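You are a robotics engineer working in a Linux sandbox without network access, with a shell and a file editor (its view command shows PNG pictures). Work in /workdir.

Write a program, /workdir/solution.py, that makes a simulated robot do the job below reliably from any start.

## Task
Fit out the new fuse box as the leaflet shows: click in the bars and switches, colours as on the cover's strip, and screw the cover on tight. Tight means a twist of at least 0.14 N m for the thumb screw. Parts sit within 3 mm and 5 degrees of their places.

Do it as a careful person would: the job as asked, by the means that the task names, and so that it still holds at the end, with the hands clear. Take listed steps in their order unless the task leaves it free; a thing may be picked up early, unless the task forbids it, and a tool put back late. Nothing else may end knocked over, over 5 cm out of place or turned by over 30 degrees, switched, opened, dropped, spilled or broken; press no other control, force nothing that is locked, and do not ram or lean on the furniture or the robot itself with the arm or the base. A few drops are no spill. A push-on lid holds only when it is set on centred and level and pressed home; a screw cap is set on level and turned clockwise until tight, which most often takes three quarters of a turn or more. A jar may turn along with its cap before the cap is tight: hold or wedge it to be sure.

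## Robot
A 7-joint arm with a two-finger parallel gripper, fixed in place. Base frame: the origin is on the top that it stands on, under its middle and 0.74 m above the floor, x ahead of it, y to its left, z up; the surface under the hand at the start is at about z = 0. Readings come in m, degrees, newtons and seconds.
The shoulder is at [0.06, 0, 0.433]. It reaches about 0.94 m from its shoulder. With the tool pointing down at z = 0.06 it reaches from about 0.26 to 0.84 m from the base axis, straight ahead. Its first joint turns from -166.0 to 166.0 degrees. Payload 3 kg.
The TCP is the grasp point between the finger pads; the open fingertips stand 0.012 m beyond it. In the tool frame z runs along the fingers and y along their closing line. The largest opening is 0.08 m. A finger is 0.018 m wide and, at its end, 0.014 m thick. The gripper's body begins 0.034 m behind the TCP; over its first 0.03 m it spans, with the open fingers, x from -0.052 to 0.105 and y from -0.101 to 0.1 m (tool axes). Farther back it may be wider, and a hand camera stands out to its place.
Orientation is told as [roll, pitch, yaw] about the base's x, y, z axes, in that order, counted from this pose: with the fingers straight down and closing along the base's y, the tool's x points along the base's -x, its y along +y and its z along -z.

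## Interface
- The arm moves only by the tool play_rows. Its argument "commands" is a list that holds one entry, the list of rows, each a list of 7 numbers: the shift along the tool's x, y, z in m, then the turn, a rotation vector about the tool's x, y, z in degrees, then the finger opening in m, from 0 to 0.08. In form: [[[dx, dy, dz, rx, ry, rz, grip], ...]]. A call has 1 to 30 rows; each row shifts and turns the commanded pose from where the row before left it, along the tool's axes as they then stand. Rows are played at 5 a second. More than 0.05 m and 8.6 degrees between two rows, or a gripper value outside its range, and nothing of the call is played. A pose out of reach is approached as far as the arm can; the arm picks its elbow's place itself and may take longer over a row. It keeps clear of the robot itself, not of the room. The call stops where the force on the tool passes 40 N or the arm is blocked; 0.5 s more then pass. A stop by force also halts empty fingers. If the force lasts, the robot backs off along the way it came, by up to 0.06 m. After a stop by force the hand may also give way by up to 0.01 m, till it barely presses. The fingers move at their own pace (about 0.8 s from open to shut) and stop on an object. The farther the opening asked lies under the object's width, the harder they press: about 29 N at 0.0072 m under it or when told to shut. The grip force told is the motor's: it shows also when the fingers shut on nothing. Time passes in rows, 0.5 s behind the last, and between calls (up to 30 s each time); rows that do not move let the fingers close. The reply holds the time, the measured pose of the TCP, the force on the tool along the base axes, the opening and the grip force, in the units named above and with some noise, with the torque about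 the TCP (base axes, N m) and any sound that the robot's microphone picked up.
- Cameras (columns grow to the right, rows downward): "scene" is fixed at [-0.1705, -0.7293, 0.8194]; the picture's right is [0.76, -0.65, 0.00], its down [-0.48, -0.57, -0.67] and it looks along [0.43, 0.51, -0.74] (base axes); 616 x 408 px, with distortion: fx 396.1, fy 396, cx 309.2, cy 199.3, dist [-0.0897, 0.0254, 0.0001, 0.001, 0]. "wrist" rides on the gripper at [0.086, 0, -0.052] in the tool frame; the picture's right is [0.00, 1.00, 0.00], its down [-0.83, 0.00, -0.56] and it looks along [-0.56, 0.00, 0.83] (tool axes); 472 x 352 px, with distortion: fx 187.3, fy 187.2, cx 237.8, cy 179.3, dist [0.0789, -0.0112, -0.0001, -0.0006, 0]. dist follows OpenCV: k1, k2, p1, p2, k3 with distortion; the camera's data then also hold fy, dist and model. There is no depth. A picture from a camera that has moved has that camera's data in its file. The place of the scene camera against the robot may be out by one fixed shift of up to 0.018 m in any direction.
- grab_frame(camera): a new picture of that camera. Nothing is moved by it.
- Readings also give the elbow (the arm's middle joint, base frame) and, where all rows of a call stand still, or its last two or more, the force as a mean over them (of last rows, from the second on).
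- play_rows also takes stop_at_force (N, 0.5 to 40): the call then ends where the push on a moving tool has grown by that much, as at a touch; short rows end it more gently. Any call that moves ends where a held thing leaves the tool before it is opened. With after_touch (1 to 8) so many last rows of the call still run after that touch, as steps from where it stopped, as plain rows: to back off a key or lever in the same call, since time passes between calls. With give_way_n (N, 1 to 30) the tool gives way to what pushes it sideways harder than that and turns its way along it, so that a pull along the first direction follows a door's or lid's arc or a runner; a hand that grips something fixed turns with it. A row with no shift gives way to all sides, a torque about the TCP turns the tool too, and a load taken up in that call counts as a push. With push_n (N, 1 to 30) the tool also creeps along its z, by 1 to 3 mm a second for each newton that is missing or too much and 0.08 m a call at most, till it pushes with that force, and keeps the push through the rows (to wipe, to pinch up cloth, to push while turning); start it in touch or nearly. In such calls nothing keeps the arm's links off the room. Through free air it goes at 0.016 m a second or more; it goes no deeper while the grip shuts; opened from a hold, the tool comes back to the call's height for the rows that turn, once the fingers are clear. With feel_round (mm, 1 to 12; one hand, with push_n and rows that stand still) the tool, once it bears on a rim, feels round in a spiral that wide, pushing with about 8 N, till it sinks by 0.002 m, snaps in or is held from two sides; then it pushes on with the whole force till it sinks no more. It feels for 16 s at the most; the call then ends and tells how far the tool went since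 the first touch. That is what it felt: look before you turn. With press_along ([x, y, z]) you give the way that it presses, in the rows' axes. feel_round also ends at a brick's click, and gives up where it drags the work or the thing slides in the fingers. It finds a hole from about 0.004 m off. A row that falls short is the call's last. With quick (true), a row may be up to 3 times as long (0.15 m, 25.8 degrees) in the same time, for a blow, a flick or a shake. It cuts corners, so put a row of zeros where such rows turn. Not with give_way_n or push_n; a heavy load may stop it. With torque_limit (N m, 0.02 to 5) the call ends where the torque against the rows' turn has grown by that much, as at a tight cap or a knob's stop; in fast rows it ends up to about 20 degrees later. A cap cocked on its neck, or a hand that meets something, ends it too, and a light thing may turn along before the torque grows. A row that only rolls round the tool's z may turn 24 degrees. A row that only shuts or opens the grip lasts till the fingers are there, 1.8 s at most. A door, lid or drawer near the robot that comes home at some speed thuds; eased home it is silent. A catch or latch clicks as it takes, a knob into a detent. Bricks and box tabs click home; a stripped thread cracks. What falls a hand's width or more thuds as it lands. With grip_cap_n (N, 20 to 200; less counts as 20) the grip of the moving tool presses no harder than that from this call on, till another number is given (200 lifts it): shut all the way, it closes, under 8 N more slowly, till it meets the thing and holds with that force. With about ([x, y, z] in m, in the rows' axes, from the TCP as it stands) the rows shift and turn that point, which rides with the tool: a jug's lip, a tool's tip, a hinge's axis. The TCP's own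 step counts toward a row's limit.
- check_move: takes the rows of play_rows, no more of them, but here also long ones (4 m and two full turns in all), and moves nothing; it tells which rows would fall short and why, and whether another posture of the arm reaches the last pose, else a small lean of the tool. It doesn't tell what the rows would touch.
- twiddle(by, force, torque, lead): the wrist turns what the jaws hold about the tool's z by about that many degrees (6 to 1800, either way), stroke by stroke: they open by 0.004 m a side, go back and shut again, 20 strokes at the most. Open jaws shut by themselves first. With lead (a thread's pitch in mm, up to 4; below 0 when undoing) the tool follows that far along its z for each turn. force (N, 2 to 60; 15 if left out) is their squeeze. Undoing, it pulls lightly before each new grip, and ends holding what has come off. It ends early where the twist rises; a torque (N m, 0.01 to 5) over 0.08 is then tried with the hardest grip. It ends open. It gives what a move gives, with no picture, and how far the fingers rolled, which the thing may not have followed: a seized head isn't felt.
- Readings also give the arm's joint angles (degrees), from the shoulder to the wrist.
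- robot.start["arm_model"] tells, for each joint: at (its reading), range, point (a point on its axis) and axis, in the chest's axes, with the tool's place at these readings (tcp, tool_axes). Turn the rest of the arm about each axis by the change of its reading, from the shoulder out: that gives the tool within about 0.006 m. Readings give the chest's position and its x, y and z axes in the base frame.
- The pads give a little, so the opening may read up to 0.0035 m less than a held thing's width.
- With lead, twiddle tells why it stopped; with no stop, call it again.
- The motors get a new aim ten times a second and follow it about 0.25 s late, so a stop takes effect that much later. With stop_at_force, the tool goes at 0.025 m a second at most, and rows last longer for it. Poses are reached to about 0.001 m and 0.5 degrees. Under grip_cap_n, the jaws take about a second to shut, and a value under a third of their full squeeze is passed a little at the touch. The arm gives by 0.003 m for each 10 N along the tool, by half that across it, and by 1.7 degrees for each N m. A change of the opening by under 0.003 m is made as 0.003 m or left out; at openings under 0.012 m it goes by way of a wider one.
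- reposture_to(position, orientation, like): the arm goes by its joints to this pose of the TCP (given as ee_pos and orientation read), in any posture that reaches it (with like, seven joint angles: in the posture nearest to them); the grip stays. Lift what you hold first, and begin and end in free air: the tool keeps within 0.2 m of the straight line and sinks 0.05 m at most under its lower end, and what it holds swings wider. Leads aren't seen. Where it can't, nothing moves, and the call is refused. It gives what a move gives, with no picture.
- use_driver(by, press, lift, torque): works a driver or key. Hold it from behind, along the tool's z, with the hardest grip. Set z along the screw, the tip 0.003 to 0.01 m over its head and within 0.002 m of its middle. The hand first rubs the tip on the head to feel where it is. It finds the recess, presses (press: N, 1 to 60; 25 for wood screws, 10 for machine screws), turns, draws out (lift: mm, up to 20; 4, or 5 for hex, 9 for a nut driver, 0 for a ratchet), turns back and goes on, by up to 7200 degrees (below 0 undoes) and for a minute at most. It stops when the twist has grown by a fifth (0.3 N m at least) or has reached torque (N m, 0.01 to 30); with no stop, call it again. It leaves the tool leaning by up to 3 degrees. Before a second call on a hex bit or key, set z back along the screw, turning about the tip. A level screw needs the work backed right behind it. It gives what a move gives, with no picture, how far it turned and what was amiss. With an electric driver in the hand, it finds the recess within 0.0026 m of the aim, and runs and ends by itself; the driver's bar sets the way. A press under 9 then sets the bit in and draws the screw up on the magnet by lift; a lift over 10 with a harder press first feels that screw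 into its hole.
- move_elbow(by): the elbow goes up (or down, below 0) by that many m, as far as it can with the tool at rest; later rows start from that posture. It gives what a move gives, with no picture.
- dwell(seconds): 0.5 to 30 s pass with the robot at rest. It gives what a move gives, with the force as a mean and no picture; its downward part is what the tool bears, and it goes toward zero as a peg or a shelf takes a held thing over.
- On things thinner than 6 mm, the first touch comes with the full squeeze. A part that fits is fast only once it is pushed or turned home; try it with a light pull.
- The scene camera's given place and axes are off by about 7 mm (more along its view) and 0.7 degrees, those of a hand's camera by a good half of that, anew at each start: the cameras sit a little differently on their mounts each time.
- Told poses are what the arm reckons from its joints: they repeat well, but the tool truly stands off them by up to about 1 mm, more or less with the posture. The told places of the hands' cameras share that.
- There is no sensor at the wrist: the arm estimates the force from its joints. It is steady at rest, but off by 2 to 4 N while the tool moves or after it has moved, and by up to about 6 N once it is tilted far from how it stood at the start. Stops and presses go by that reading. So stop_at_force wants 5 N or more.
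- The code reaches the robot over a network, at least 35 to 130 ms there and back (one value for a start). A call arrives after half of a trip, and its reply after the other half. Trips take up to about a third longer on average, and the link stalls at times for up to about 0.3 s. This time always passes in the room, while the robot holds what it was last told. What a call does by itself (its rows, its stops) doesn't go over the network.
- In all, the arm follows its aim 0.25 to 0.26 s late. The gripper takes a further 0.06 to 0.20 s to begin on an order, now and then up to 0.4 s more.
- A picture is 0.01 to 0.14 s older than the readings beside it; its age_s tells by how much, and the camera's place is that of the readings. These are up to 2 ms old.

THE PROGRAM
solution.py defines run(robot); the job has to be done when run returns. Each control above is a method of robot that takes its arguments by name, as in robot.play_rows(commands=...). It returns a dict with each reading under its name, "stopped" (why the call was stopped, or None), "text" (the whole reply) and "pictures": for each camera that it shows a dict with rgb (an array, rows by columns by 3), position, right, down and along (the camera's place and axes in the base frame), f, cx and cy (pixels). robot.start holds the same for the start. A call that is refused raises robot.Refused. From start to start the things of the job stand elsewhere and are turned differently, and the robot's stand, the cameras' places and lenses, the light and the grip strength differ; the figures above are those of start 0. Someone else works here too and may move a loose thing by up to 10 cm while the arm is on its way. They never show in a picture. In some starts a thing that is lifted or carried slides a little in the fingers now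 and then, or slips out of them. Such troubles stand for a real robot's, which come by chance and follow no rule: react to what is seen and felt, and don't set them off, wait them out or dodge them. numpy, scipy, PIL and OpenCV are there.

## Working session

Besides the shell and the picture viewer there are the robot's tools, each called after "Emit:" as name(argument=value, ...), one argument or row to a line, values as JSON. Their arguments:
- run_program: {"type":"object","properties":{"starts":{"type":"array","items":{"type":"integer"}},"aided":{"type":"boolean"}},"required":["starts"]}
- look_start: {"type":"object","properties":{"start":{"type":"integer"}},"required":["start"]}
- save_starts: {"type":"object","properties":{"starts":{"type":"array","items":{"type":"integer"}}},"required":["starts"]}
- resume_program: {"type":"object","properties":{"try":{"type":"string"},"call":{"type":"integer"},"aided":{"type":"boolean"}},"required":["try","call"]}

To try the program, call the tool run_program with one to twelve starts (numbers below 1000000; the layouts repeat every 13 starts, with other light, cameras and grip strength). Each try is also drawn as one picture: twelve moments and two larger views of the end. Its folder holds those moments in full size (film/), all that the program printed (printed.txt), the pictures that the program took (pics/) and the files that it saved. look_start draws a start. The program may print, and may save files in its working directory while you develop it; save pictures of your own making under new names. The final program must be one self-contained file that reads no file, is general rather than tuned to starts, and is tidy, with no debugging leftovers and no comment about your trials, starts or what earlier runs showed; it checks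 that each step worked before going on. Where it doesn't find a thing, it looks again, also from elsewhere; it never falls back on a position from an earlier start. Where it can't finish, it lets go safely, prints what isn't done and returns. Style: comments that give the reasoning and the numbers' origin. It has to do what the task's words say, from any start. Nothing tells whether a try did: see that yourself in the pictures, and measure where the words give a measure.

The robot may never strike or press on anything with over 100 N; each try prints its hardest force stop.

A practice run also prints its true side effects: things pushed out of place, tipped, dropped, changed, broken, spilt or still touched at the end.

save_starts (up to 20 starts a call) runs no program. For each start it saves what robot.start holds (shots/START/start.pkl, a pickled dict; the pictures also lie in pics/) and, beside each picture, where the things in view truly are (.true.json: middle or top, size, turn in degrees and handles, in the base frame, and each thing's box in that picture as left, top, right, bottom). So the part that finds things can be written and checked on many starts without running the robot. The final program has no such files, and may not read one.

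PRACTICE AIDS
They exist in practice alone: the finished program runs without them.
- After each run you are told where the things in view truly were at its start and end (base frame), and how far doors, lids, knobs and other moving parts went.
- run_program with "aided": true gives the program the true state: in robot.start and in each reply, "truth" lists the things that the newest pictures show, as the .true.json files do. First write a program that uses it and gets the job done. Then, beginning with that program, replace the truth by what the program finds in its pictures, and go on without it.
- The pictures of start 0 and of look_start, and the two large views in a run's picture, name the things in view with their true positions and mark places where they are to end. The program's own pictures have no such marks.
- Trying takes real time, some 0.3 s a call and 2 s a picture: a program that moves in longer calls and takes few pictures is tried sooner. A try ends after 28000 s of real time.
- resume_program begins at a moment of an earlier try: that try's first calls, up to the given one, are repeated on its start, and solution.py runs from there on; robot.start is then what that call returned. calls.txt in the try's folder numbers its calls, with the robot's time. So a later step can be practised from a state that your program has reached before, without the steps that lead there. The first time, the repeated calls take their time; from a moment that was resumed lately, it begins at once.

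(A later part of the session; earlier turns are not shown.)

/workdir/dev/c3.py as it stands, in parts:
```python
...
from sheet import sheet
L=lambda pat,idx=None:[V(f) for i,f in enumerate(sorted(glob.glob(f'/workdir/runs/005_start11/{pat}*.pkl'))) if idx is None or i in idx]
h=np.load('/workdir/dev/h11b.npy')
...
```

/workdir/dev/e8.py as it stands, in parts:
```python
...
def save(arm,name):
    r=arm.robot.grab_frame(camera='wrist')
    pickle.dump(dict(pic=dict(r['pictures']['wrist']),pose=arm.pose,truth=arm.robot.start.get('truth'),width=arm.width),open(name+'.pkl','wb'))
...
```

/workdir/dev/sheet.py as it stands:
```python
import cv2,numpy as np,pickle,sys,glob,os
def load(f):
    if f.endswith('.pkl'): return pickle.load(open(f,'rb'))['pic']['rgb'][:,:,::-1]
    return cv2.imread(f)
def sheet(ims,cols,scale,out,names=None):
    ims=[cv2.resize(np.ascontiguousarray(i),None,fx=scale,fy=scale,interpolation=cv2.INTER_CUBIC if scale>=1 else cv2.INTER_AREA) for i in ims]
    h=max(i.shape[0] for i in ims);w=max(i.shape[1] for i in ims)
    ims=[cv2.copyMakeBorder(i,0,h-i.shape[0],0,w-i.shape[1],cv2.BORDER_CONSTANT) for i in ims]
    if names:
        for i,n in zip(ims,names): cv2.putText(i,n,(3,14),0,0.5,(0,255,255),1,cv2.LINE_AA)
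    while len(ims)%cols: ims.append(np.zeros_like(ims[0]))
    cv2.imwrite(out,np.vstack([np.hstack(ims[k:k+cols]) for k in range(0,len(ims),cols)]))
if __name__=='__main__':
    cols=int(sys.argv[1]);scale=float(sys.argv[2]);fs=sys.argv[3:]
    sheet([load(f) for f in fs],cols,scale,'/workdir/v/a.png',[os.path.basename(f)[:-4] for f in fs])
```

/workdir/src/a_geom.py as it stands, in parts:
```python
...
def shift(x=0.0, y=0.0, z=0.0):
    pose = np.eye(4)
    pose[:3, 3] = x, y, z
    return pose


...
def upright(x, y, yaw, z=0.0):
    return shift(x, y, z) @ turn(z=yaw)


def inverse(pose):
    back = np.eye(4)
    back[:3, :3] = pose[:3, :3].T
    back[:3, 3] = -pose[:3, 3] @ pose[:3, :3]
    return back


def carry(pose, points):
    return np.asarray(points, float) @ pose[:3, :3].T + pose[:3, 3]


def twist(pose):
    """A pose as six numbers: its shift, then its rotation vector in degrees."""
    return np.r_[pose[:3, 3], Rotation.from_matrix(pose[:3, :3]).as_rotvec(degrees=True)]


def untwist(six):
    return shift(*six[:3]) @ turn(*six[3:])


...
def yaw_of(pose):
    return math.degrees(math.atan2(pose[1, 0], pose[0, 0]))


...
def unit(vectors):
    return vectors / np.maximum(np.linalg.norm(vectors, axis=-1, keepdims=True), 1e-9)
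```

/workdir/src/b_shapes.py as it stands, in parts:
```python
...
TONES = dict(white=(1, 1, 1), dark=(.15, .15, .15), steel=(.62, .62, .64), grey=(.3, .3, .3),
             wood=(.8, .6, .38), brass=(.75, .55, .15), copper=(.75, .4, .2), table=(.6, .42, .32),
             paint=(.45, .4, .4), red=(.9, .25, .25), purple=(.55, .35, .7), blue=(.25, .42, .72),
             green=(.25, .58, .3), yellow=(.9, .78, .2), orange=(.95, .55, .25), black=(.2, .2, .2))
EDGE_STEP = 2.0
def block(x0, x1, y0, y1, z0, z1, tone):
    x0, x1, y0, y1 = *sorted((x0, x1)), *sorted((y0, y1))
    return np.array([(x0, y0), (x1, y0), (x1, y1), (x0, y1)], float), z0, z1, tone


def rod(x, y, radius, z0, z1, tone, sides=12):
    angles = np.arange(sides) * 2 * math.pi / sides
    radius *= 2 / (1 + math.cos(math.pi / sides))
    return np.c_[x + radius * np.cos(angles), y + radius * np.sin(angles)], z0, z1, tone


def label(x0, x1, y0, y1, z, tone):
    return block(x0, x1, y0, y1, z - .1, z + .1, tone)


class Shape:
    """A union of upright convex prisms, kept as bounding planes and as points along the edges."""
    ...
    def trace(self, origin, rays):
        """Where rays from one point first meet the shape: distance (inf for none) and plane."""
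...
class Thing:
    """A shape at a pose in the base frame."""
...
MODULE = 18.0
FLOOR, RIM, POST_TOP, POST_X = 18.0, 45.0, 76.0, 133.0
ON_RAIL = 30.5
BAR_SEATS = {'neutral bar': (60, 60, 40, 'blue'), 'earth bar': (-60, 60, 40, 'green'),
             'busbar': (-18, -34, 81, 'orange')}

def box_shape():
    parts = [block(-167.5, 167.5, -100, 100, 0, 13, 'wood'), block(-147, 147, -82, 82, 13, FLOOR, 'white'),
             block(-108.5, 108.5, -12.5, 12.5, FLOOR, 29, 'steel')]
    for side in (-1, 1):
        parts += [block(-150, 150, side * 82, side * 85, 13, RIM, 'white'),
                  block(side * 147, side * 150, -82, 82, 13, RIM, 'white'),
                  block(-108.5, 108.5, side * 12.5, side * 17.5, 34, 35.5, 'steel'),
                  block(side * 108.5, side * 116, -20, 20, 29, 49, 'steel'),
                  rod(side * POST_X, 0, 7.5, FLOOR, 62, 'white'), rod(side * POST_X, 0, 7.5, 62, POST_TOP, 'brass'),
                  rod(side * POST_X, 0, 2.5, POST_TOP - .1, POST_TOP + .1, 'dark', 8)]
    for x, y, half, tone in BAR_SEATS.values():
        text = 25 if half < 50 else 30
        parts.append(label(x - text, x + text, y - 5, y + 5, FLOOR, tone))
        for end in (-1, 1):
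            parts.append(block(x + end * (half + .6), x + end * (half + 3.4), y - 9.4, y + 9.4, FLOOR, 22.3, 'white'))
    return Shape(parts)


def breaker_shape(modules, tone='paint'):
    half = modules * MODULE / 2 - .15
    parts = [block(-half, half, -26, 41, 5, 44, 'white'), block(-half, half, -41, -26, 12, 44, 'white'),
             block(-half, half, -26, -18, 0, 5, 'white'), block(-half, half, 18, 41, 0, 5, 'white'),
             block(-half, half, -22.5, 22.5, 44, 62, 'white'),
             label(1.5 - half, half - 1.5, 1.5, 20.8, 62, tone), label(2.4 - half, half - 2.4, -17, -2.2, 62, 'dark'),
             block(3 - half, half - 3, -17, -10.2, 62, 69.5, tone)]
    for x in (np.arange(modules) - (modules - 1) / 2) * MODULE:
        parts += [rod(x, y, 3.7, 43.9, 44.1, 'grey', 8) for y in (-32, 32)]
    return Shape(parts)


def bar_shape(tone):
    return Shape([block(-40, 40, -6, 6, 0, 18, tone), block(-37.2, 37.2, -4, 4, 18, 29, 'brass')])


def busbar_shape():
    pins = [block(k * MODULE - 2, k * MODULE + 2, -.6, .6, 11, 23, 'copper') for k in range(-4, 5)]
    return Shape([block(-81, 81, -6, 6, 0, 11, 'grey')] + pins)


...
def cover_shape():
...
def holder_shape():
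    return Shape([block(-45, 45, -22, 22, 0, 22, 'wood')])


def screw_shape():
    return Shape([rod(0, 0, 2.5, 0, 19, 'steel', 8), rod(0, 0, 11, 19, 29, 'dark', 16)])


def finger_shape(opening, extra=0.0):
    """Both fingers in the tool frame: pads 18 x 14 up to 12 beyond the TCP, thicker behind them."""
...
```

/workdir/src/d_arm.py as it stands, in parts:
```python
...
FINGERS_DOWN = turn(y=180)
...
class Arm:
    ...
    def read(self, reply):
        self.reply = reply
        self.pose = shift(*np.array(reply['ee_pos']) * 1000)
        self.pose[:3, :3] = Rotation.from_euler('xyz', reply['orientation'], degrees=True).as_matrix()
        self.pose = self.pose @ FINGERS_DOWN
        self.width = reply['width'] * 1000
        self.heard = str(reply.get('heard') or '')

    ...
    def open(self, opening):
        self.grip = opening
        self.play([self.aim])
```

```bash
cd /workdir
python3 dev/sheet.py 3 1 runs/010_start13/ring{0,1,2,3}.pkl runs/010_start15/ring{1,2}.pkl runs/010_start24/{ring0,ring2,far2}.pkl
```

```text
(no output)
```

View /workdir/v/a.png

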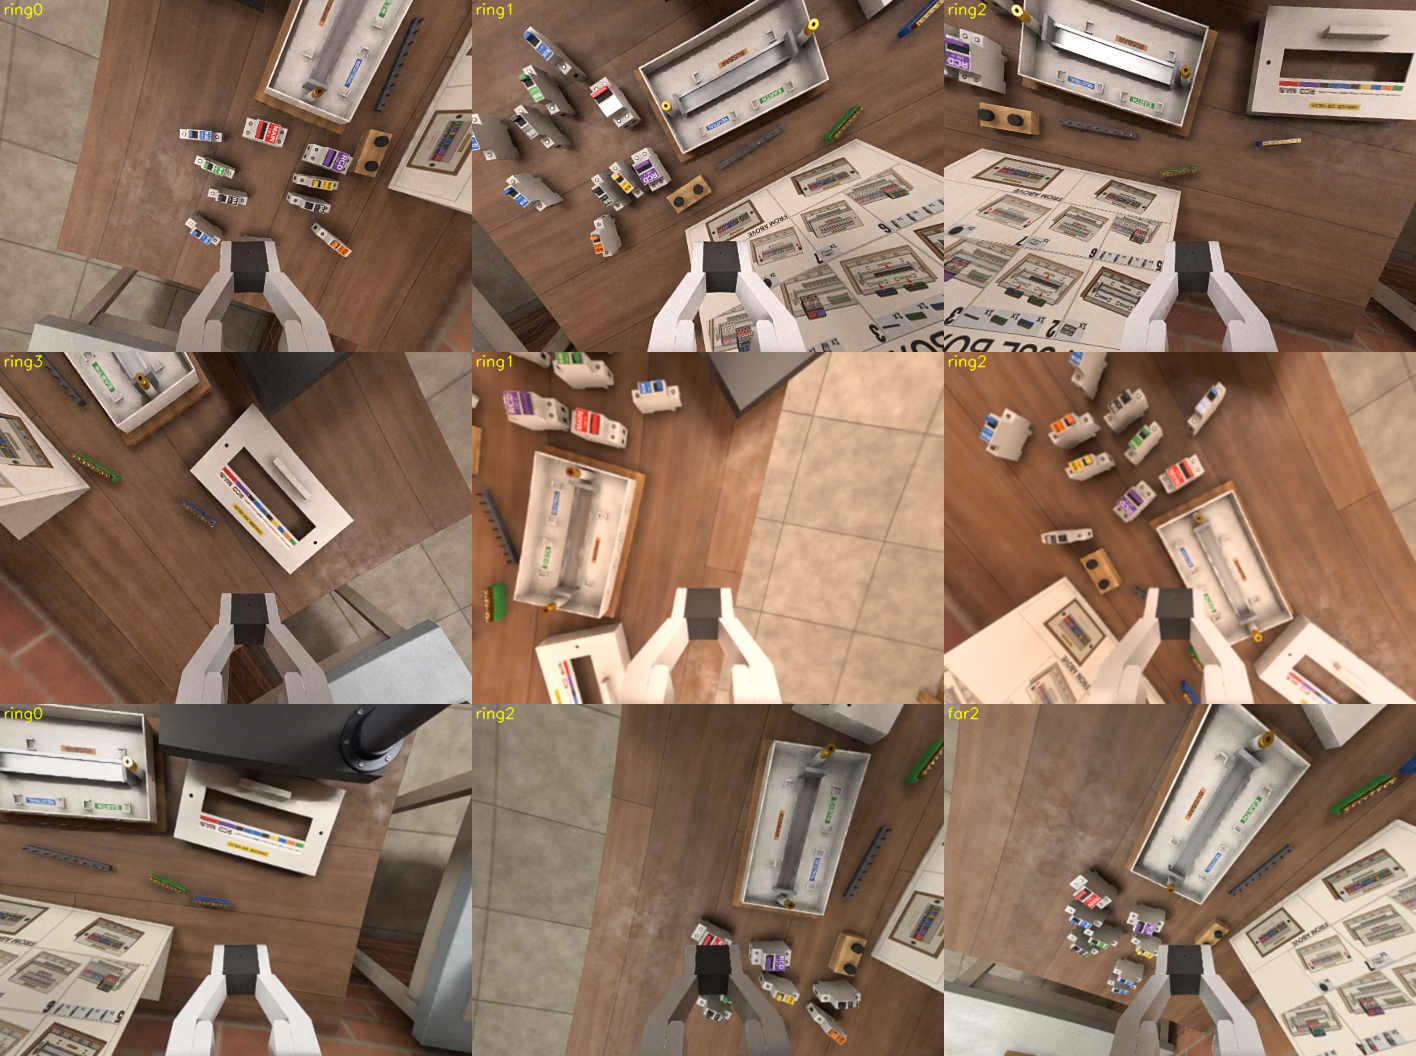

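```bash
cd /workdir/src && cat > c_vision.py <<'E'
# ------------------------------------------------------------------ pictures

class Eye:
    """What all wrist pictures share: the camera's told mount and the correction found for it."""

    def __init__(self, mount):
        self.mount, self.fix = mount, np.eye(4)


def camera_pose(picture):
    pose = shift(*np.array(picture['position']) * 1000)
    pose[:3, :3] = Rotation.from_matrix(np.array([picture[k] for k in ('right', 'down', 'along')]).T).as_matrix()
    return pose


class Photo:
    """A wrist picture, scaled so that white is about 1 in each colour."""

    def __init__(self, picture, eye, opening):
        self.eye, self.told = eye, camera_pose(picture)
        self.tool = self.told @ inverse(eye.mount)
        self.focal = np.array([picture['f'], picture.get('fy', picture['f'])])
        self.centre = np.array([picture['cx'], picture['cy']])
        self.lens = np.array(picture.get('dist', np.zeros(5)))[:4]
        # Drawn a little too large, the fingers also cover the blur round their outline.
        self.fingers = Thing('fingers', finger_shape(opening, 1.2), self.tool)
        rgb = np.asarray(picture['rgb'], np.float32)
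        self.size = np.array(rgb.shape[1::-1])
        # The fingers and the kit are white, so the brightest unclipped pixels give the light's colour.
        pixels = cv2.blur(rgb, (3, 3))[::2, ::2].reshape(-1, 3)
        darkest = np.where(pixels.max(1) < 250, pixels.min(1), 0)
        self.image = rgb / np.median(pixels[darkest >= np.percentile(darkest, 96)], 0).clip(1)

    @property
    def pose(self):
        return self.told @ self.eye.fix

    def project(self, points):
        local = carry(inverse(self.pose), points)
        x, y = (local[..., k] / np.maximum(local[..., 2], 1e-3) for k in (0, 1))
        r2 = np.minimum(x * x + y * y, 4)
        k1, k2, p1, p2 = self.lens
        radial = 1 + k1 * r2 + k2 * r2 * r2
        return self.centre + self.focal * np.stack([x * radial + 2 * p1 * x * y + p2 * (r2 + 2 * x * x),
                                                    y * radial + 2 * p2 * x * y + p1 * (r2 + 2 * y * y)], -1)

    def inside(self, pixels, border=3):
        return ((pixels > border) & (pixels < self.size - 1 - border)).all(-1)

    def sample(self, pixels, image=None):
        pixels = pixels.astype(np.float32)
        return cv2.remap(self.image if image is None else image, pixels[..., 0], pixels[..., 1],
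                         cv2.INTER_CUBIC, borderMode=cv2.BORDER_REPLICATE)


def render(origin, rays, things):
    """Distance, expected colour, surface normal and index of the thing (-1: the table) along each ray."""
    depth = origin[2] / np.maximum(-rays[:, 2], 1e-3) + 5
    colour, normal = np.tile(TONES['table'], (len(rays), 1)), np.tile((0., 0., 1.), (len(rays), 1))
    which = np.full(len(rays), -1)
    for index, thing in enumerate(things):
        offset = thing.middle - origin
        close = np.nonzero(offset @ offset - np.maximum(rays @ offset, 0) ** 2 < thing.shape.radius ** 2 + 1)[0]
        if len(close):
            reach, plane = thing.shape.trace(carry(inverse(thing.pose), origin), rays[close] @ thing.pose[:3, :3])
            nearer = reach < depth[close]
            hit, plane = close[nearer], plane[nearer]
            depth[hit], which[hit] = reach[nearer], index
            normal[hit] = thing.shape.normals[plane] @ thing.pose[:3, :3].T
            # The light comes from above: sides show about 70 % as bright as tops.
            colour[hit] = thing.shape.tones[plane] * (.7 + .3 * normal[hit, 2:].clip(0))
    return depth, colour, normal, which


class Outline:
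    """The edge points of a thing that a photo should show, and how the colour changes across each."""

    def __init__(self, photo, thing, others, spacing=3.0):
        self.photo, self.thing = photo, thing
        shape, origin = thing.shape, photo.pose[:3, 3]
        points, tangents = carry(thing.pose, shape.points), shape.tangents @ thing.pose[:3, :3].T
        pixels = photo.project(points)
        stretch = np.linalg.norm(photo.project(points + tangents) - pixels, axis=1)
        stride = np.maximum(1, np.round(spacing / EDGE_STEP / np.maximum(stretch, .05)))
        keep = np.nonzero(photo.inside(pixels, 5) & (shape.ranks % stride == 0) & (stretch > .1))[0]
        points, tangents = points[keep], tangents[keep]
        reach = np.linalg.norm(points - origin, axis=1)
        rays = unit(points - origin)
        # One ray to the edge itself and one most of a pixel to either side of it.
        across = unit(np.cross(rays, tangents))
        aside = across * .7 / photo.focal[0]
        depth, colour, normal, which = (part.reshape(3, len(keep), *part.shape[1:]) for part in render(
            origin, unit(np.concatenate([rays, rays - aside, rays + aside])), [thing, photo.fingers, *others]))
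        change = colour[2] - colour[1]
        plain = (abs(change).max(1) < .05) & ((normal[1] * normal[2]).sum(1) > .8) & (abs(depth[1] - depth[2]) < 4 + reach / 80)
        blocked = (depth[0] < reach - .8) | ((which != 0) & (depth < reach)).any(0) | (which == 1).any(0)
        good = ~plain & ~blocked & (which[1:] == 0).any(0)
        self.points, self.tangents = shape.points[keep[good]], shape.tangents[keep[good]]
        self.across, self.change = across[good], change[good]
        # Between like colours only shading marks an edge, and it may go either way.
        self.strong = np.linalg.norm(self.change, axis=1) > .42 * np.linalg.norm(np.maximum(colour[1], colour[2])[good], axis=1) ** 1.2 * .8

    def match(self, radius):
        """Look for each edge within radius pixels along its normal."""
        photo, pose = self.photo, self.thing.pose
        points = carry(pose, self.points)
        pixels = photo.project(points)
        along = unit(photo.project(points + self.tangents @ pose[:3, :3].T) - pixels)
        self.normals = along[:, ::-1] * (1, -1)
        self.normals *= np.sign(((photo.project(points + self.across) - pixels) * self.normals).sum(1))[:, None]
        steps = np.arange(-radius - 1.5, radius + 1.51, .5)
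        line = pixels[:, None] + steps[:, None] * self.normals[:, None]
        profile = sum(photo.sample(line + k * along[:, None]) for k in (-1, 0, 1)) / 3
        slope = (profile[:, 2:] - profile[:, :-2]) / (profile[:, 1:-1].mean(2, keepdims=True) + .3)
        slope = np.where(self.strong[:, None], (slope * unit(self.change)[:, None]).sum(2), np.linalg.norm(slope, axis=2))
        before, peak, after, steps = slope[:, :-2], slope[:, 1:-1], slope[:, 2:], steps[2:-2]
        merit = np.where((peak >= before) & (peak > after), peak * np.exp(-.5 * (steps / (.6 * radius)) ** 2), -1)
        best = np.arange(len(points)), merit.argmax(1)
        before, peak, after = before[best], peak[best], after[best]
        self.offsets = steps[best[1]] + .25 * (before - after) / np.minimum(before - 2 * peak + after, -1e-6)
        self.found = (merit[best] > 0) & (peak > .045)
        self.weights = self.found * np.where(self.strong, 1, .4) * np.clip(peak / .15, 0, 1)
        self.targets = pixels + self.offsets[:, None] * self.normals

    def equations(self):
        """Misses in pixels and their rates of change with the thing's and the camera's six motions."""
        photo, pose = self.photo, self.thing.pose
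        points = carry(pose, self.points)
        pixels = photo.project(points)
        pull = np.stack([((photo.project(points + step) - pixels) * self.normals).sum(1) * 10
                         for step in np.eye(3) / 10], 1)
        rates = [np.c_[push, np.radians(np.cross(local, push))] for push, local in (
            (pull @ pose[:3, :3], self.points), (-pull @ photo.pose[:3, :3], carry(inverse(photo.pose), points)))]
        return ((pixels - self.targets) * self.normals).sum(1), *rates


# How far each of a thing's six motions (mm and degrees, in the base frame) is expected to be off.
ON_TABLE = (30, 30, .5, .05, .05, 15)


def fit(things, photos, others=(), slack=ON_TABLE, radii=(5, 3, 2, 2), calibrate=False, frame=np.eye(4)):
    """Move the things (and, to calibrate, the camera on its mount) until their edges lie on those in the photos.

    slack counts along the axes of frame. Returns for each thing the share of its clear edges
    that was found within a pixel, and their number."""
    eye, count = photos[0].eye, len(things)
    homes = [thing.pose for thing in things]
    stiffness = np.r_[np.tile(1 / np.array(slack, float) ** 2, count), np.array([8., 8, 8, 1, 1, 1]) ** -2 if calibrate else [1e9] * 6]
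    axes = [np.kron(np.eye(2), home[:3, :3].T @ frame[:3, :3]) for home in homes]
    start, state = eye.fix, np.zeros(6 * count + 6)
    for index, radius in enumerate(radii):
        if index in (0, len(radii) // 2):
            outlines = [(k, Outline(photo, thing, [t for t in (*things, *others) if t is not thing]))
                        for k, thing in enumerate(things) for photo in photos
                        if photo.inside(photo.project(carry(thing.pose, thing.shape.points[::20]))).any()]
            outlines = [(k, outline) for k, outline in outlines if len(outline.points)]
        for _, outline in outlines:
            outline.match(radius)
        for _ in range(3):
            matrix, vector = np.diag(stiffness), stiffness * state
            for k, outline in outlines:
                miss, own, camera = outline.equations()
                rates = np.c_[own @ axes[k], camera]
                # Neighbouring points err alike, so each counts as good to about a pixel only.
                weights = outline.weights / (1 + (miss / max(.4, radius / 4)) ** 2)
                slots = np.r_[6 * k:6 * k + 6, 6 * count:6 * count + 6]
                matrix[np.ix_(slots, slots)] += rates.T @ (rates * weights[:, None])
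                vector[slots] += rates.T @ (miss * weights)
            state -= np.linalg.solve(matrix, vector)
            for k, thing in enumerate(things):
                thing.pose = homes[k] @ untwist(axes[k] @ state[6 * k:6 * k + 6])
            if calibrate:
                eye.fix = start @ untwist(state[-6:])
    hits, totals = np.zeros(count), np.zeros(count)
    for k, outline in outlines:
        outline.match(2)
        hits[k] += (outline.strong & outline.found & (abs(outline.offsets) < 1)).sum()
        totals[k] += outline.strong.sum()
    return hits / np.maximum(totals, 1), totals


E
cat > ../dev/lib.py <<'E'
"""offline helpers: exec the sources, load saved photos and truth"""
import glob,pickle,json,sys,time,os
_src=''.join(open(f).read() for f in sorted(glob.glob('/workdir/src/[a-z]_*.py')))
open('/tmp/sol_dev.py','w').write(_src)
exec(compile(_src,'/tmp/sol_dev.py','exec'))
np.set_printoptions(precision=2,suppress=True,linewidth=170)
MOUNT=np.eye(4);MOUNT[:3,:3]=Rotation.from_matrix(np.array([[0,1,0],[-.827,0,-.5622],[-.5622,0,.827]]).T).as_matrix();MOUNT[:3,3]=86.5,0,-52
def load(files,eye=None):
    out=[]
    for f in files:
        d=pickle.load(open(f,'rb'))
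        if 'pose' not in d:
            d['pose']=shift(*np.array(d['ee'])*1000);d['pose'][:3,:3]=Rotation.from_euler('xyz',d['ori'],degrees=True).as_matrix();d['pose']=d['pose']@FINGERS_DOWN;d['width']*=1000
        if eye is None: eye=Eye(inverse(d['pose'])@camera_pose(d['pic']))
        p=Photo(d['pic'],eye,d['width']);p.name=f.split('/')[-1][:-4];p.d=d;out.append(p)
    return out
def truth(n):
    out=[]
    for t in json.load(open(f'/workdir/shots/{n%13}/pics/000_scene.true.json'))['things']:
        T=upright(t['centre'][0]*1000,t['centre'][1]*1000,t['yaw']);nm=t['name']
        if nm=='back box': out.append(Thing('box',box_shape(),T))
        elif nm=='front cover': out.append(Thing('cover',cover_shape(),T))
        elif nm=='busbar': out.append(Thing(nm,busbar_shape(),T))
        elif nm.endswith(' bar'): out.append(Thing(nm,bar_shape(BAR_SEATS[nm][3]),T))
        elif nm=='thumb screw':
            if not any(o.name=='rack' for o in out): out+= [Thing('rack',holder_shape(),T@shift(25)),Thing('screw',screw_shape(),T@shift(0,0,8)),Thing('screw',screw_shape(),T@shift(50,0,8))]
        elif nm=='screw rack': pass
        else:
            c={'mains':'red','trip':'purple'}.get(nm.split()[0],nm.split()[0])
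            out.append(Thing('switch',breaker_shape(2 if c in('red','purple') else 1,c),T,c))
    return out
def draw(photo,things,sc=3,crop=None,at=None,others=()):
    im=cv2.resize(np.ascontiguousarray((photo.image[:,:,::-1]*215).clip(0,255).astype(np.uint8)),None,fx=sc,fy=sc,interpolation=cv2.INTER_CUBIC)
    for t in things:
        o=Outline(photo,t,[x for x in (*things,*others) if x is not t],spacing=2)
        if not len(o.points): continue
        o.match(2);uv=photo.project(carry(t.pose,o.points))
        for q,s,f,off in zip((uv+.5)*sc-.5,o.strong,o.found,o.offsets):
            cv2.circle(im,(int(q[0]*8),int(q[1]*8)),7,((0,255,0) if f and abs(off)<1 else (0,0,255)) if s else (255,200,0),-1,cv2.LINE_AA,3)
    if crop:
        c=photo.project(things[0].middle if at is None else np.array(at,float))*sc; im=cv2.getRectSubPix(im,(crop,crop) if np.isscalar(crop) else crop,(float(c[0]),float(c[1])))
    return im
from sheet import sheet
def show(ims,cols,scale=1,names=None): sheet(ims,cols,scale,'/workdir/v/a.png',names)
def pv(T): return np.r_[T[:3,3],yaw_of(T)].round(2)
E
cd ../dev && cat > t1.py <<'E'
from lib import *
ph=load(sorted(glob.glob('/workdir/runs/005_start11/box*.pkl')));T=truth(11);box=T[0]
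t=time.time();print(fit([box],ph,T[1:],slack=(30,30,3,.3,.3,15),radii=(8,6,4,3,2,2),calibrate=True),twist(box.pose),twist(ph[0].eye.fix),time.time()-t)
pickle.dump(ph[0].eye,open('/tmp/eye11.pkl','wb')) if 0 else np.save('fix11.npy',ph[0].eye.fix)
show([draw(ph[i],[box],2,(700,500),others=T[1:]) for i in (0,4,8,11)],2)
E
python3 t1.py
```

```text
(array([0.9]), array([6741.])) [338.08 250.89   0.58   0.11   0.07   5.12] [ 2.87  1.28  6.14  0.18 -0.08 -0.  ] 1.791168212890625
```

View /workdir/v/a.png

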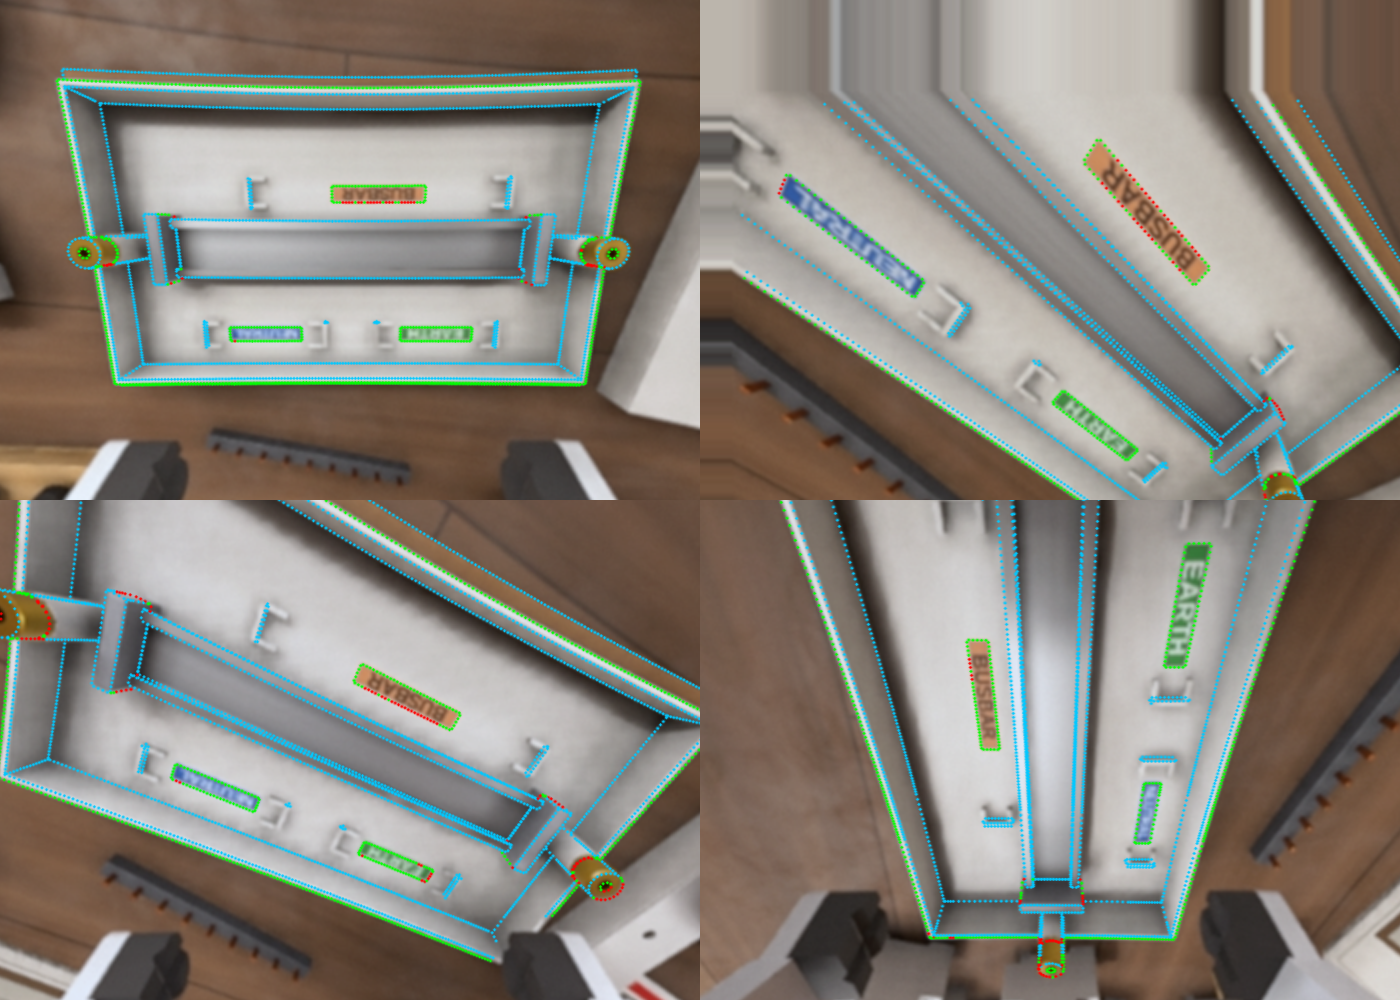

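```bash
cd /workdir && python3 - <<'E'
import re
s=open('src/c_vision.py').read()
s=s.replace("/ (profile[:, 1:-1].mean(2, keepdims=True) + .3)","/ (profile.mean((1, 2), keepdims=True) + .3)")
open('src/c_vision.py','w').write(s)
E
cd dev && cat >> lib.py <<'E'
def edge_report(thing,photos,others=(),least=12,thr=.25):
    sh=thing.shape;eid=np.cumsum(np.r_[0,np.diff(sh.ranks)!=1]);key={tuple(p.round(3))+tuple(t.round(2)):e for p,t,e in zip(sh.points,sh.tangents,eid)}
    rows={};bias=[]
    for ph in photos:
        o=Outline(ph,thing,others,spacing=2)
        if not len(o.points): continue
        o.match(3);m,a,_=o.equations()
        for i in np.nonzero(o.weights>.15)[0]:
            rows.setdefault(key[tuple(o.points[i].round(3))+tuple(o.tangents[i].round(2))],[]).append((*a[i,:3],m[i],o.strong[i]))
            if o.strong[i]: bias.append(m[i]*np.sign(o.change[i].sum()))
    print('bias toward dark px',np.median(bias).round(3))
    for e,r in rows.items():
        r=np.array(r)
        if len(r)<least: continue
        d=np.zeros(3)
        for _ in range(8):
            w=1/(1+((r[:,3]+r[:,:3]@d)/.3)**2);d=-np.linalg.solve(r[:,:3].T@(r[:,:3]*w[:,None])+np.eye(3)*.3,r[:,:3].T@(w*r[:,3]))
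        P=sh.points[eid==e]
        if np.linalg.norm(d)>thr: print(P.mean(0),'t',sh.tangents[eid==e][0].round(0),'n',len(r),'S' if r[:,4].mean()>.5 else '-','move',d,'fit',w.mean().round(2))
E
cat > t1.py <<'E'
from lib import *
for g in (1,2.2):
  ph=load(sorted(glob.glob('/workdir/runs/005_start11/box*.pkl')));T=truth(11);box=T[0]
  for p in ph: p.image=p.image**g
  t=time.time();print(fit([box],ph,T[1:],slack=(30,30,3,.3,.3,15),radii=(8,6,4,3,2,2),calibrate=True),twist(box.pose),twist(ph[0].eye.fix),time.time()-t)
  edge_report(box,ph,T[1:],least=40,thr=.3 if g==1 else 100)
  if g==1: np.save('fix11.npy',ph[0].eye.fix)
E
python3 t1.py
```

```text
(array([0.93]), array([6735.])) [338.12 250.85   0.74   0.12   0.05   5.11] [ 2.85  1.27  5.67  0.14 -0.07  0.  ] 1.844412088394165
bias toward dark px 0.113
[   0. -100.   13.] t [1. 0. 0.] n 825 - move [-0.    0.33  0.4 ] fit 0.7
[167.5   0.   13. ] t [0. 1. 0.] n 202 - move [-0.05  0.   -1.34] fit 0.45
[ -0. 100.  13.] t [-1.  0.  0.] n 199 S move [-0.   -0.49 -0.31] fit 0.84
[-167.5    0.    13. ] t [ 0. -1.  0.] n 172 - move [ 0.42  0.   -0.37] fit 0.71
[ 0. 82. 18.] t [-1.  0.  0.] n 449 - move [-0.    0.81 -1.67] fit 0.6
[108.5   0.   29. ] t [0. 1. 0.] n 101 - move [ 0.14 -0.   -0.75] fit 0.58
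[-108.5    0.    29. ] t [ 0. -1.  0.] n 57 - move [ 0.22 -0.   -0.22] fit 0.43
[-147.  -82.   29.] t [0. 0. 1.] n 110 - move [-0.72 -0.2  -0.  ] fit 0.41
[-147.   82.   29.] t [0. 0. 1.] n 73 - move [-0.87  0.86 -0.  ] fit 0.47
[  0.  -17.5  35.5] t [1. 0. 0.] n 967 - move [-0.   -0.05 -0.5 ] fit 0.67
[-108.5    0.    49. ] t [0. 1. 0.] n 204 - move [-0.08  0.   -0.85] fit 0.66
[-108.5    0.    29. ] t [0. 1. 0.] n 70 - move [ 0.21  0.   -0.35] fit 0.37
[-108.5  -20.    39. ] t [0. 0. 1.] n 50 S move [-0.35  0.65  0.  ] fit 0.56
[-116.    0.   49.] t [ 0. -1.  0.] n 193 - move [ 0.08  0.   -0.72] fit 0.73
[-129.19    6.61   40.  ] t [0. 0. 1.] n 92 - move [-1.44  1.16 -0.  ] fit 0.35
[-133.      7.63   40.  ] t [0. 0. 1.] n 48 - move [-0.14  0.77 -0.  ] fit 0.49
[-133.     -7.63   40.  ] t [0. 0. 1.] n 80 - move [-1.35 -0.62 -0.  ] fit 0.59
[-129.19   -6.61   40.  ] t [0. 0. 1.] n 54 - move [-0.88  0.25 -0.  ] fit 0.28
[-133.     -7.63   69.  ] t [0. 0. 1.] n 41 - move [-0.46 -0.03 -0.  ] fit 0.5
[ 0. 82. 45.] t [1. 0. 0.] n 1492 - move [ 0.   -2.91  5.58] fit 0.17
[150.   0.  45.] t [0. 1. 0.] n 716 S move [0.03 0.   0.32] fit 0.66
[ 0.  12.5 34. ] t [1. 0. 0.] n 744 - move [-0.    0.26  0.87] fit 0.64
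[-0.  17.5 35.5] t [-1.  0.  0.] n 1300 - move [ 0.    0.36 -0.98] fit 0.74
[108.5 -20.   39. ] t [0. 0. 1.] n 48 S move [0.45 0.32 0.  ] fit 0.62
[116.   0.  49.] t [0. 1. 0.] n 188 - move [-0.43  0.   -0.02] fit 0.8
[108.5   0.   49. ] t [ 0. -1.  0.] n 198 - move [ 0.12  0.   -0.39] fit 0.78
[108.5   0.   29. ] t [ 0. -1.  0.] n 120 - move [ 0.13  0.   -0.77] fit 0.51
[108.5  20.   39. ] t [0. 0. 1.] n 51 S move [ 0.71 -0.27 -0.  ] fit 0.77
[133.     7.63  40.  ] t [0. 0. 1.] n 56 - move [ 0.27  0.74 -0.  ] fit 0.69
[129.19   6.61  40.  ] t [0. 0. 1.] n 82 - move [1.24 1.28 0.  ] fit 0.42
[129.19  -6.61  40.  ] t [0. 0. 1.] n 59 - move [ 0.51 -1.41 -0.  ] fit 0.5
[133.    -7.63  40.  ] t [0. 0. 1.] n 100 - move [ 1.04 -0.85  0.  ] fit 0.64
[129.19   6.61  69.  ] t [0. 0. 1.] n 41 S move [ 0.87  0.3  -0.  ] fit 0.31
[133.    -7.63  69.  ] t [0. 0. 1.] n 46 - move [ 0.41 -0.07 -0.  ] fit 0.53
[60.  55.  18.1] t [1. 0. 0.] n 308 S move [-0.    0.1  -0.63] fit 0.77
[85.  60.  18.1] t [0. 1. 0.] n 63 S move [-0.22 -0.   -0.52] fit 0.78
[60.  65.  18.1] t [-1.  0.  0.] n 309 S move [ 0.   -0.03 -0.39] fit 0.74
[35.  60.  18.1] t [ 0. -1.  0.] n 63 S move [ 0.21  0.   -0.72] fit 0.84
[16.6 60.  18. ] t [ 0. -1.  0.] n 48 - move [0.66 0.   2.31] fit 0.63
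[100.6  60.   22.3] t [ 0. -1.  0.] n 75 - move [ 0.1   0.   -0.52] fit 0.69
[100.6  60.   18. ] t [ 0. -1.  0.] n 72 - move [ 1.08 -0.    0.93] fit 0.38
[-60.   55.   18.1] t [1. 0. 0.] n 308 S move [-0.   -0.06 -0.5 ] fit 0.69
[-35.   60.   18.1] t [0. 1. 0.] n 63 S move [-0.25 -0.   -0.83] fit 0.87
[-60.   65.   18.1] t [-1.  0.  0.] n 302 S move [ 0.    0.11 -0.43] fit 0.61
[-85.   60.   18.1] t [ 0. -1.  0.] n 58 S move [ 0.23  0.   -0.73] fit 0.76
[-100.6   60.    22.3] t [0. 1. 0.] n 58 - move [ 0.52  0.   -0.13] fit 0.61
[-100.6   60.    18. ] t [0. 1. 0.] n 55 - move [-1.1   0.   -0.47] fit 0.31
[-18.  -39.   18.1] t [1. 0. 0.] n 384 S move [-0.    0.54 -0.67] fit 0.59
[ 12.  -34.   18.1] t [0. 1. 0.] n 70 S move [-0.15 -0.   -0.4 ] fit 0.86
[-18.  -29.   18.1] t [-1.  0.  0.] n 389 S move [ 0.   -0.51 -0.69] fit 0.61
[-48.  -34.   18.1] t [ 0. -1.  0.] n 60 S move [ 0.18  0.   -0.53] fit 0.81
[-99.6 -34.   22.3] t [0. 1. 0.] n 70 - move [ 0.3   0.   -0.18] fit 0.64
[-99.6 -34.   18. ] t [0. 1. 0.] n 70 - move [-0.55  0.    1.91] fit 0.35
[ 63.6 -34.   22.3] t [ 0. -1.  0.] n 69 - move [ 0.14 -0.   -0.32] fit 0.66
[ 63.6 -34.   18. ] t [ 0. -1.  0.] n 67 - move [ 1.3  -0.   -0.35] fit 0.28
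[  0.  -12.5  18. ] t [1. 0. 0.] n 105 S move [0.   1.28 0.47] fit 0.74
[-0.  12.5 29. ] t [-1.  0.  0.] n 730 - move [-0.    0.81 -2.12] fit 0.41
[  0.  -17.5  34. ] t [1. 0. 0.] n 273 - move [ 0.   -0.24  1.62] fit 0.64
[136.81  -6.61  40.  ] t [0. 0. 1.] n 55 - move [-0.92 -1.19  0.  ] fit 0.63
[  0.  -12.5  29. ] t [1. 0. 0.] n 828 - move [0.   0.02 5.32] fit 0.69
[ -0.  -12.5  34. ] t [-1.  0.  0.] n 829 - move [-0.    0.09  1.27] fit 0.7
[16.6 60.  22.3] t [ 0. -1.  0.] n 44 - move [ 0.12  0.   -0.68] fit 0.83
[-0.  17.5 34. ] t [-1.  0.  0.] n 108 - move [-0.    0.34 -0.01] fit 0.85
(array([0.93]), array([6740.])) [338.17 250.8    0.81   0.09   0.02   5.1 ] [ 2.88  1.32  5.24  0.13 -0.07  0.01] 1.6855623722076416
bias toward dark px -0.043
```

```bash
cd /workdir && python3 - <<'E'
s=open('src/c_vision.py').read()
s=s.replace("""        slope = (profile[:, 2:] - profile[:, :-2]) / (profile.mean((1, 2), keepdims=True) + .3)
""","""        # The lens blurs light, not pixel values; squaring undoes the gamma that would shift each edge.
        level = profile.mean((1, 2), keepdims=True)
        slope = (profile[:, 2:] ** 2 - profile[:, :-2] ** 2) / (2 * level * (level + .3) + .01)
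""")
open('src/c_vision.py','w').write(s)
s=open('src/b_shapes.py').read()
a=s.index('def box_shape');b=s.index('def breaker_shape')
s=s[:a]+'''def box_shape():
    parts = [block(-167.2, 167.2, -99.7, 99.7, 0, 13, 'wood'), block(-147, 147, -82, 82, 13, FLOOR, 'white'),
             block(-108.5, 108.5, -17.5, 17.5, 34.2, 35, 'steel'), block(-108.5, 108.5, -12, 12, FLOOR, 34.2, 'steel')]
    for side in (-1, 1):
        parts += [block(-150, 150, side * 82, side * 85, 13, RIM, 'white'),
                  block(side * 147, side * 150, -82, 82, 13, RIM, 'white'),
                  block(side * 108.5, side * 116, -19.7, 19.7, 29, 48.4, 'steel'),
                  rod(side * POST_X, 0, 8.5, FLOOR, 62, 'white'), rod(side * POST_X, 0, 7.5, 62, POST_TOP, 'brass'),
                  rod(side * POST_X, 0, 2.5, POST_TOP - .1, POST_TOP + .1, 'dark', 8)]
    for x, y, half, tone in BAR_SEATS.values():
        length, width = (25, 5) if half < 50 else (30, 4.5)
        parts.append(label(x - length, x + length, y - width, y + width, FLOOR, tone))
        for end in (-1, 1):
            parts.append(block(x + end * (half + .6), x + end * (half + 3.4), y - 9.4, y + 9.4, 21, 21.8, 'white'))
    return Shape(parts)


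'''+s[b:]
s=s.replace("FLOOR, RIM, POST_TOP, POST_X = 18.0,","FLOOR, RIM, POST_TOP, POST_X = 17.5,")
open('src/b_shapes.py','w').write(s)
E
cd dev && cat > t1.py <<'E'
from lib import *
L=lambda pat:load(sorted(glob.glob(f'/workdir/runs/005_start11/{pat}*.pkl')),eye)
eye=None;ph=L('box');eye=ph[0].eye;T=truth(11);box=T[0]
print(fit([box],ph,T[1:],slack=(30,30,3,.3,.3,15),radii=(8,6,4,3,2,2),calibrate=True),twist(box.pose),twist(eye.fix));np.save('fix11.npy',eye.fix)
ph=ph+L('brk')+L('sm')+L('cov');ims=[]
for t in T[1:]:
    o=[x for x in T if x is not t];d=[np.linalg.norm(p.pose[:3,3]-t.middle)+1000*(not p.inside(p.project(t.middle),30)) for p in ph];ps=[ph[i] for i in np.argsort(d)[:7]]
    print(t.name,t.colour,fit([t],ps,o,slack=(30,30,2,.05,.05,15)),twist(t.pose))
    if t.name in('cover','busbar','earth bar','rack') or t.colour in('red','green') or t is T[-1]:
        edge_report(t,ps,o,least=40,thr=.45)
        ims+=[draw(p,[t],3,350,others=o) for p in ps[:2]]
show(ims,4)
E
python3 t1.py
```

```text
(array([0.94]), array([6322.])) [338.18 250.77   1.12   0.02   0.01   5.1 ] [ 2.84  1.41  5.12  0.12 -0.07  0.02]
cover None (array([0.74]), array([4312.])) [-19.81 280.07   0.66  -0.04  -0.06  -7.66]
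bias toward dark px -0.27
[  0.  -41.   48.5] t [-1.  0.  0.] n 253 - move [0.   0.33 1.03] fit 0.43
[ 0.  62.  33.4] t [1. 0. 0.] n 269 S move [0.   0.56 0.64] fit 0.61
[ 0.  74.  33.4] t [-1.  0.  0.] n 263 S move [ 0.   -0.09 -0.46] fit 0.7
[  0.  -22.8  33.3] t [-1.  0.  0.] n 591 S move [ 0.   -0.61 -0.19] fit 0.82
[-108.4   -0.    33.3] t [0. 1. 0.] n 138 - move [-0.5  -0.   -0.67] fit 0.59
[-108.4   -0.    30.8] t [0. 1. 0.] n 113 S move [-0.73 -0.    1.08] fit 0.51
[ 0.  22.8 33.3] t [1. 0. 0.] n 645 S move [-0.    0.43 -0.59] fit 0.74
[ 0.  22.8 30.8] t [1. 0. 0.] n 585 S move [0.   0.65 1.24] fit 0.75
[108.4   0.   33.3] t [ 0. -1.  0.] n 136 - move [ 0.62  0.   -0.45] fit 0.82
[108.4   0.   30.8] t [ 0. -1.  0.] n 89 S move [0.77 0.   1.88] fit 0.81
[  0.  -52.   48.5] t [1. 0. 0.] n 229 - move [0.   0.9  0.47] fit 0.65
[  0.  -52.   33.3] t [1. 0. 0.] n 77 - move [-0.    0.95 -0.41] fit 0.64
[  0.  -41.   33.3] t [-1.  0.  0.] n 128 - move [ 0.    0.47 -0.12] fit 0.56
[  0.  -85.   33.3] t [1. 0. 0.] n 111 S move [ 0.    0.08 -0.7 ] fit 0.61
[  0.  -22.8  30.8] t [-1.  0.  0.] n 197 S move [ 0.   -0.89 -0.45] fit 0.89
busbar None (array([0.57]), array([1885.])) [355.38 419.46   0.76  -0.    -0.    -6.97]
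bias toward dark px -0.047
earth bar None (array([0.83]), array([567.])) [151.   446.88   1.56   0.    -0.   -16.76]
bias toward dark px 0.137
[ 0. -6. 18.] t [1. 0. 0.] n 211 - move [-0.   -0.19  0.43] fit 0.45
[ 0. -6.  0.] t [1. 0. 0.] n 190 S move [-0.    0.1  -0.66] fit 0.64
[ 0. -4. 29.] t [1. 0. 0.] n 212 - move [-0.   -0.06 -0.72] fit 0.63
[ 0. -4. 18.] t [1. 0. 0.] n 177 S move [-0.    0.32  0.33] fit 0.73
[-0.  4. 29.] t [-1.  0.  0.] n 184 - move [ 0.   -0.18 -1.19] fit 0.3
neutral bar None (array([0.91]), array([498.])) [ 52.13 474.66   1.17  -0.01  -0.    -0.81]
switch red (array([0.87]), array([1825.])) [588.74 137.77   0.24   0.03   0.02 -16.28]
bias toward dark px -0.276
[-17.85   7.5    5.  ] t [ 0. -1.  0.] n 82 S move [-0.18  0.    1.52] fit 0.75
[ 0.  20.8 62.1] t [-1.  0.  0.] n 112 S move [-0.    0.17  0.45] fit 0.82
[ -0.  -10.2  69.5] t [-1.  0.  0.] n 105 S move [ 0.   -0.27  0.55] fit 0.7
[ -0.  -10.2  62. ] t [-1.  0.  0.] n 45 S move [ 0.   -0.41  0.45] fit 0.35
[  0. -41.  12.] t [1. 0. 0.] n 54 S move [ 0.    0.52 -0.96] fit 0.52
[  0.  -17.   62.1] t [1. 0. 0.] n 60 S move [ 0.   -0.94 -0.25] fit 0.94
[  0. -17.  62.] t [1. 0. 0.] n 60 S move [ 0.   -0.94 -0.13] fit 0.95
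switch purple (array([0.82]), array([1682.])) [596.84 273.39   0.35   0.02  -0.    11.95]
switch black (array([0.8]), array([764.])) [648.28 442.52   0.4   -0.    -0.03  17.85]
switch blue (array([0.88]), array([1058.])) [659.92 150.33   0.23   0.    -0.04  -3.6 ]
switch blue (array([0.77]), array([308.])) [838.11 335.59   0.56  -0.     0.    13.36]
switch black (array([0.85]), array([775.])) [744.45 182.33   0.22   0.01  -0.02 -15.41]
switch yellow (array([0.84]), array([816.])) [667.78 315.65  -0.02   0.01  -0.01  -7.3 ]
switch blue (array([0.84]), array([621.])) [793.49 329.84   0.35  -0.     0.    -0.83]
switch orange (array([0.78]), array([204.])) [722.64 443.23   0.38   0.01   0.   -24.87]
switch green (array([0.84]), array([869.])) [699.12 208.54   0.21  -0.    -0.04  -0.44]
bias toward dark px -0.235
[-8.85  7.5   5.  ] t [ 0. -1.  0.] n 112 S move [0.04 0.   0.64] fit 0.7
[-8.85 29.5   0.  ] t [ 0. -1.  0.] n 72 S move [0.15 0.   0.53] fit 0.73
[-0.  22.5 62. ] t [-1.  0.  0.] n 58 S move [ 0.   -0.08  0.72] fit 0.66
[-8.85  0.   62.  ] t [ 0. -1.  0.] n 126 - move [ 0.27  0.   -0.53] fit 0.49
[-7.35 11.15 62.1 ] t [ 0. -1.  0.] n 57 S move [-0.59 -0.    0.6 ] fit 0.58
rack None (array([0.]), array([0.])) [560.05 450.66   0.39   0.     0.     0.76]
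bias toward dark px nan
[  0. -22.   0.] t [1. 0. 0.] n 191 - move [-0.   -0.04  1.04] fit 0.61
[45.  0. 22.] t [0. 1. 0.] n 81 - move [ 0.09 -0.   -0.47] fit 0.86
[-45.   0.   0.] t [ 0. -1.  0.] n 89 - move [-0.02  0.    0.87] fit 0.63
screw None (array([0.79]), array([323.])) [534.9  450.52   7.78  -0.     0.    -3.94]
screw None (array([0.73]), array([251.])) [585.04 451.01   8.27  -0.     0.    -2.19]
bias toward dark px 0.179
numpy/_core/fromnumeric.py:3860: RuntimeWarning: Mean of empty slice.
  return _methods._mean(a, axis=axis, dtype=dtype,
numpy/_core/_methods.py:144: RuntimeWarning: invalid value encountered in scalar divide
  ret = ret.dtype.type(ret / rcount)
```

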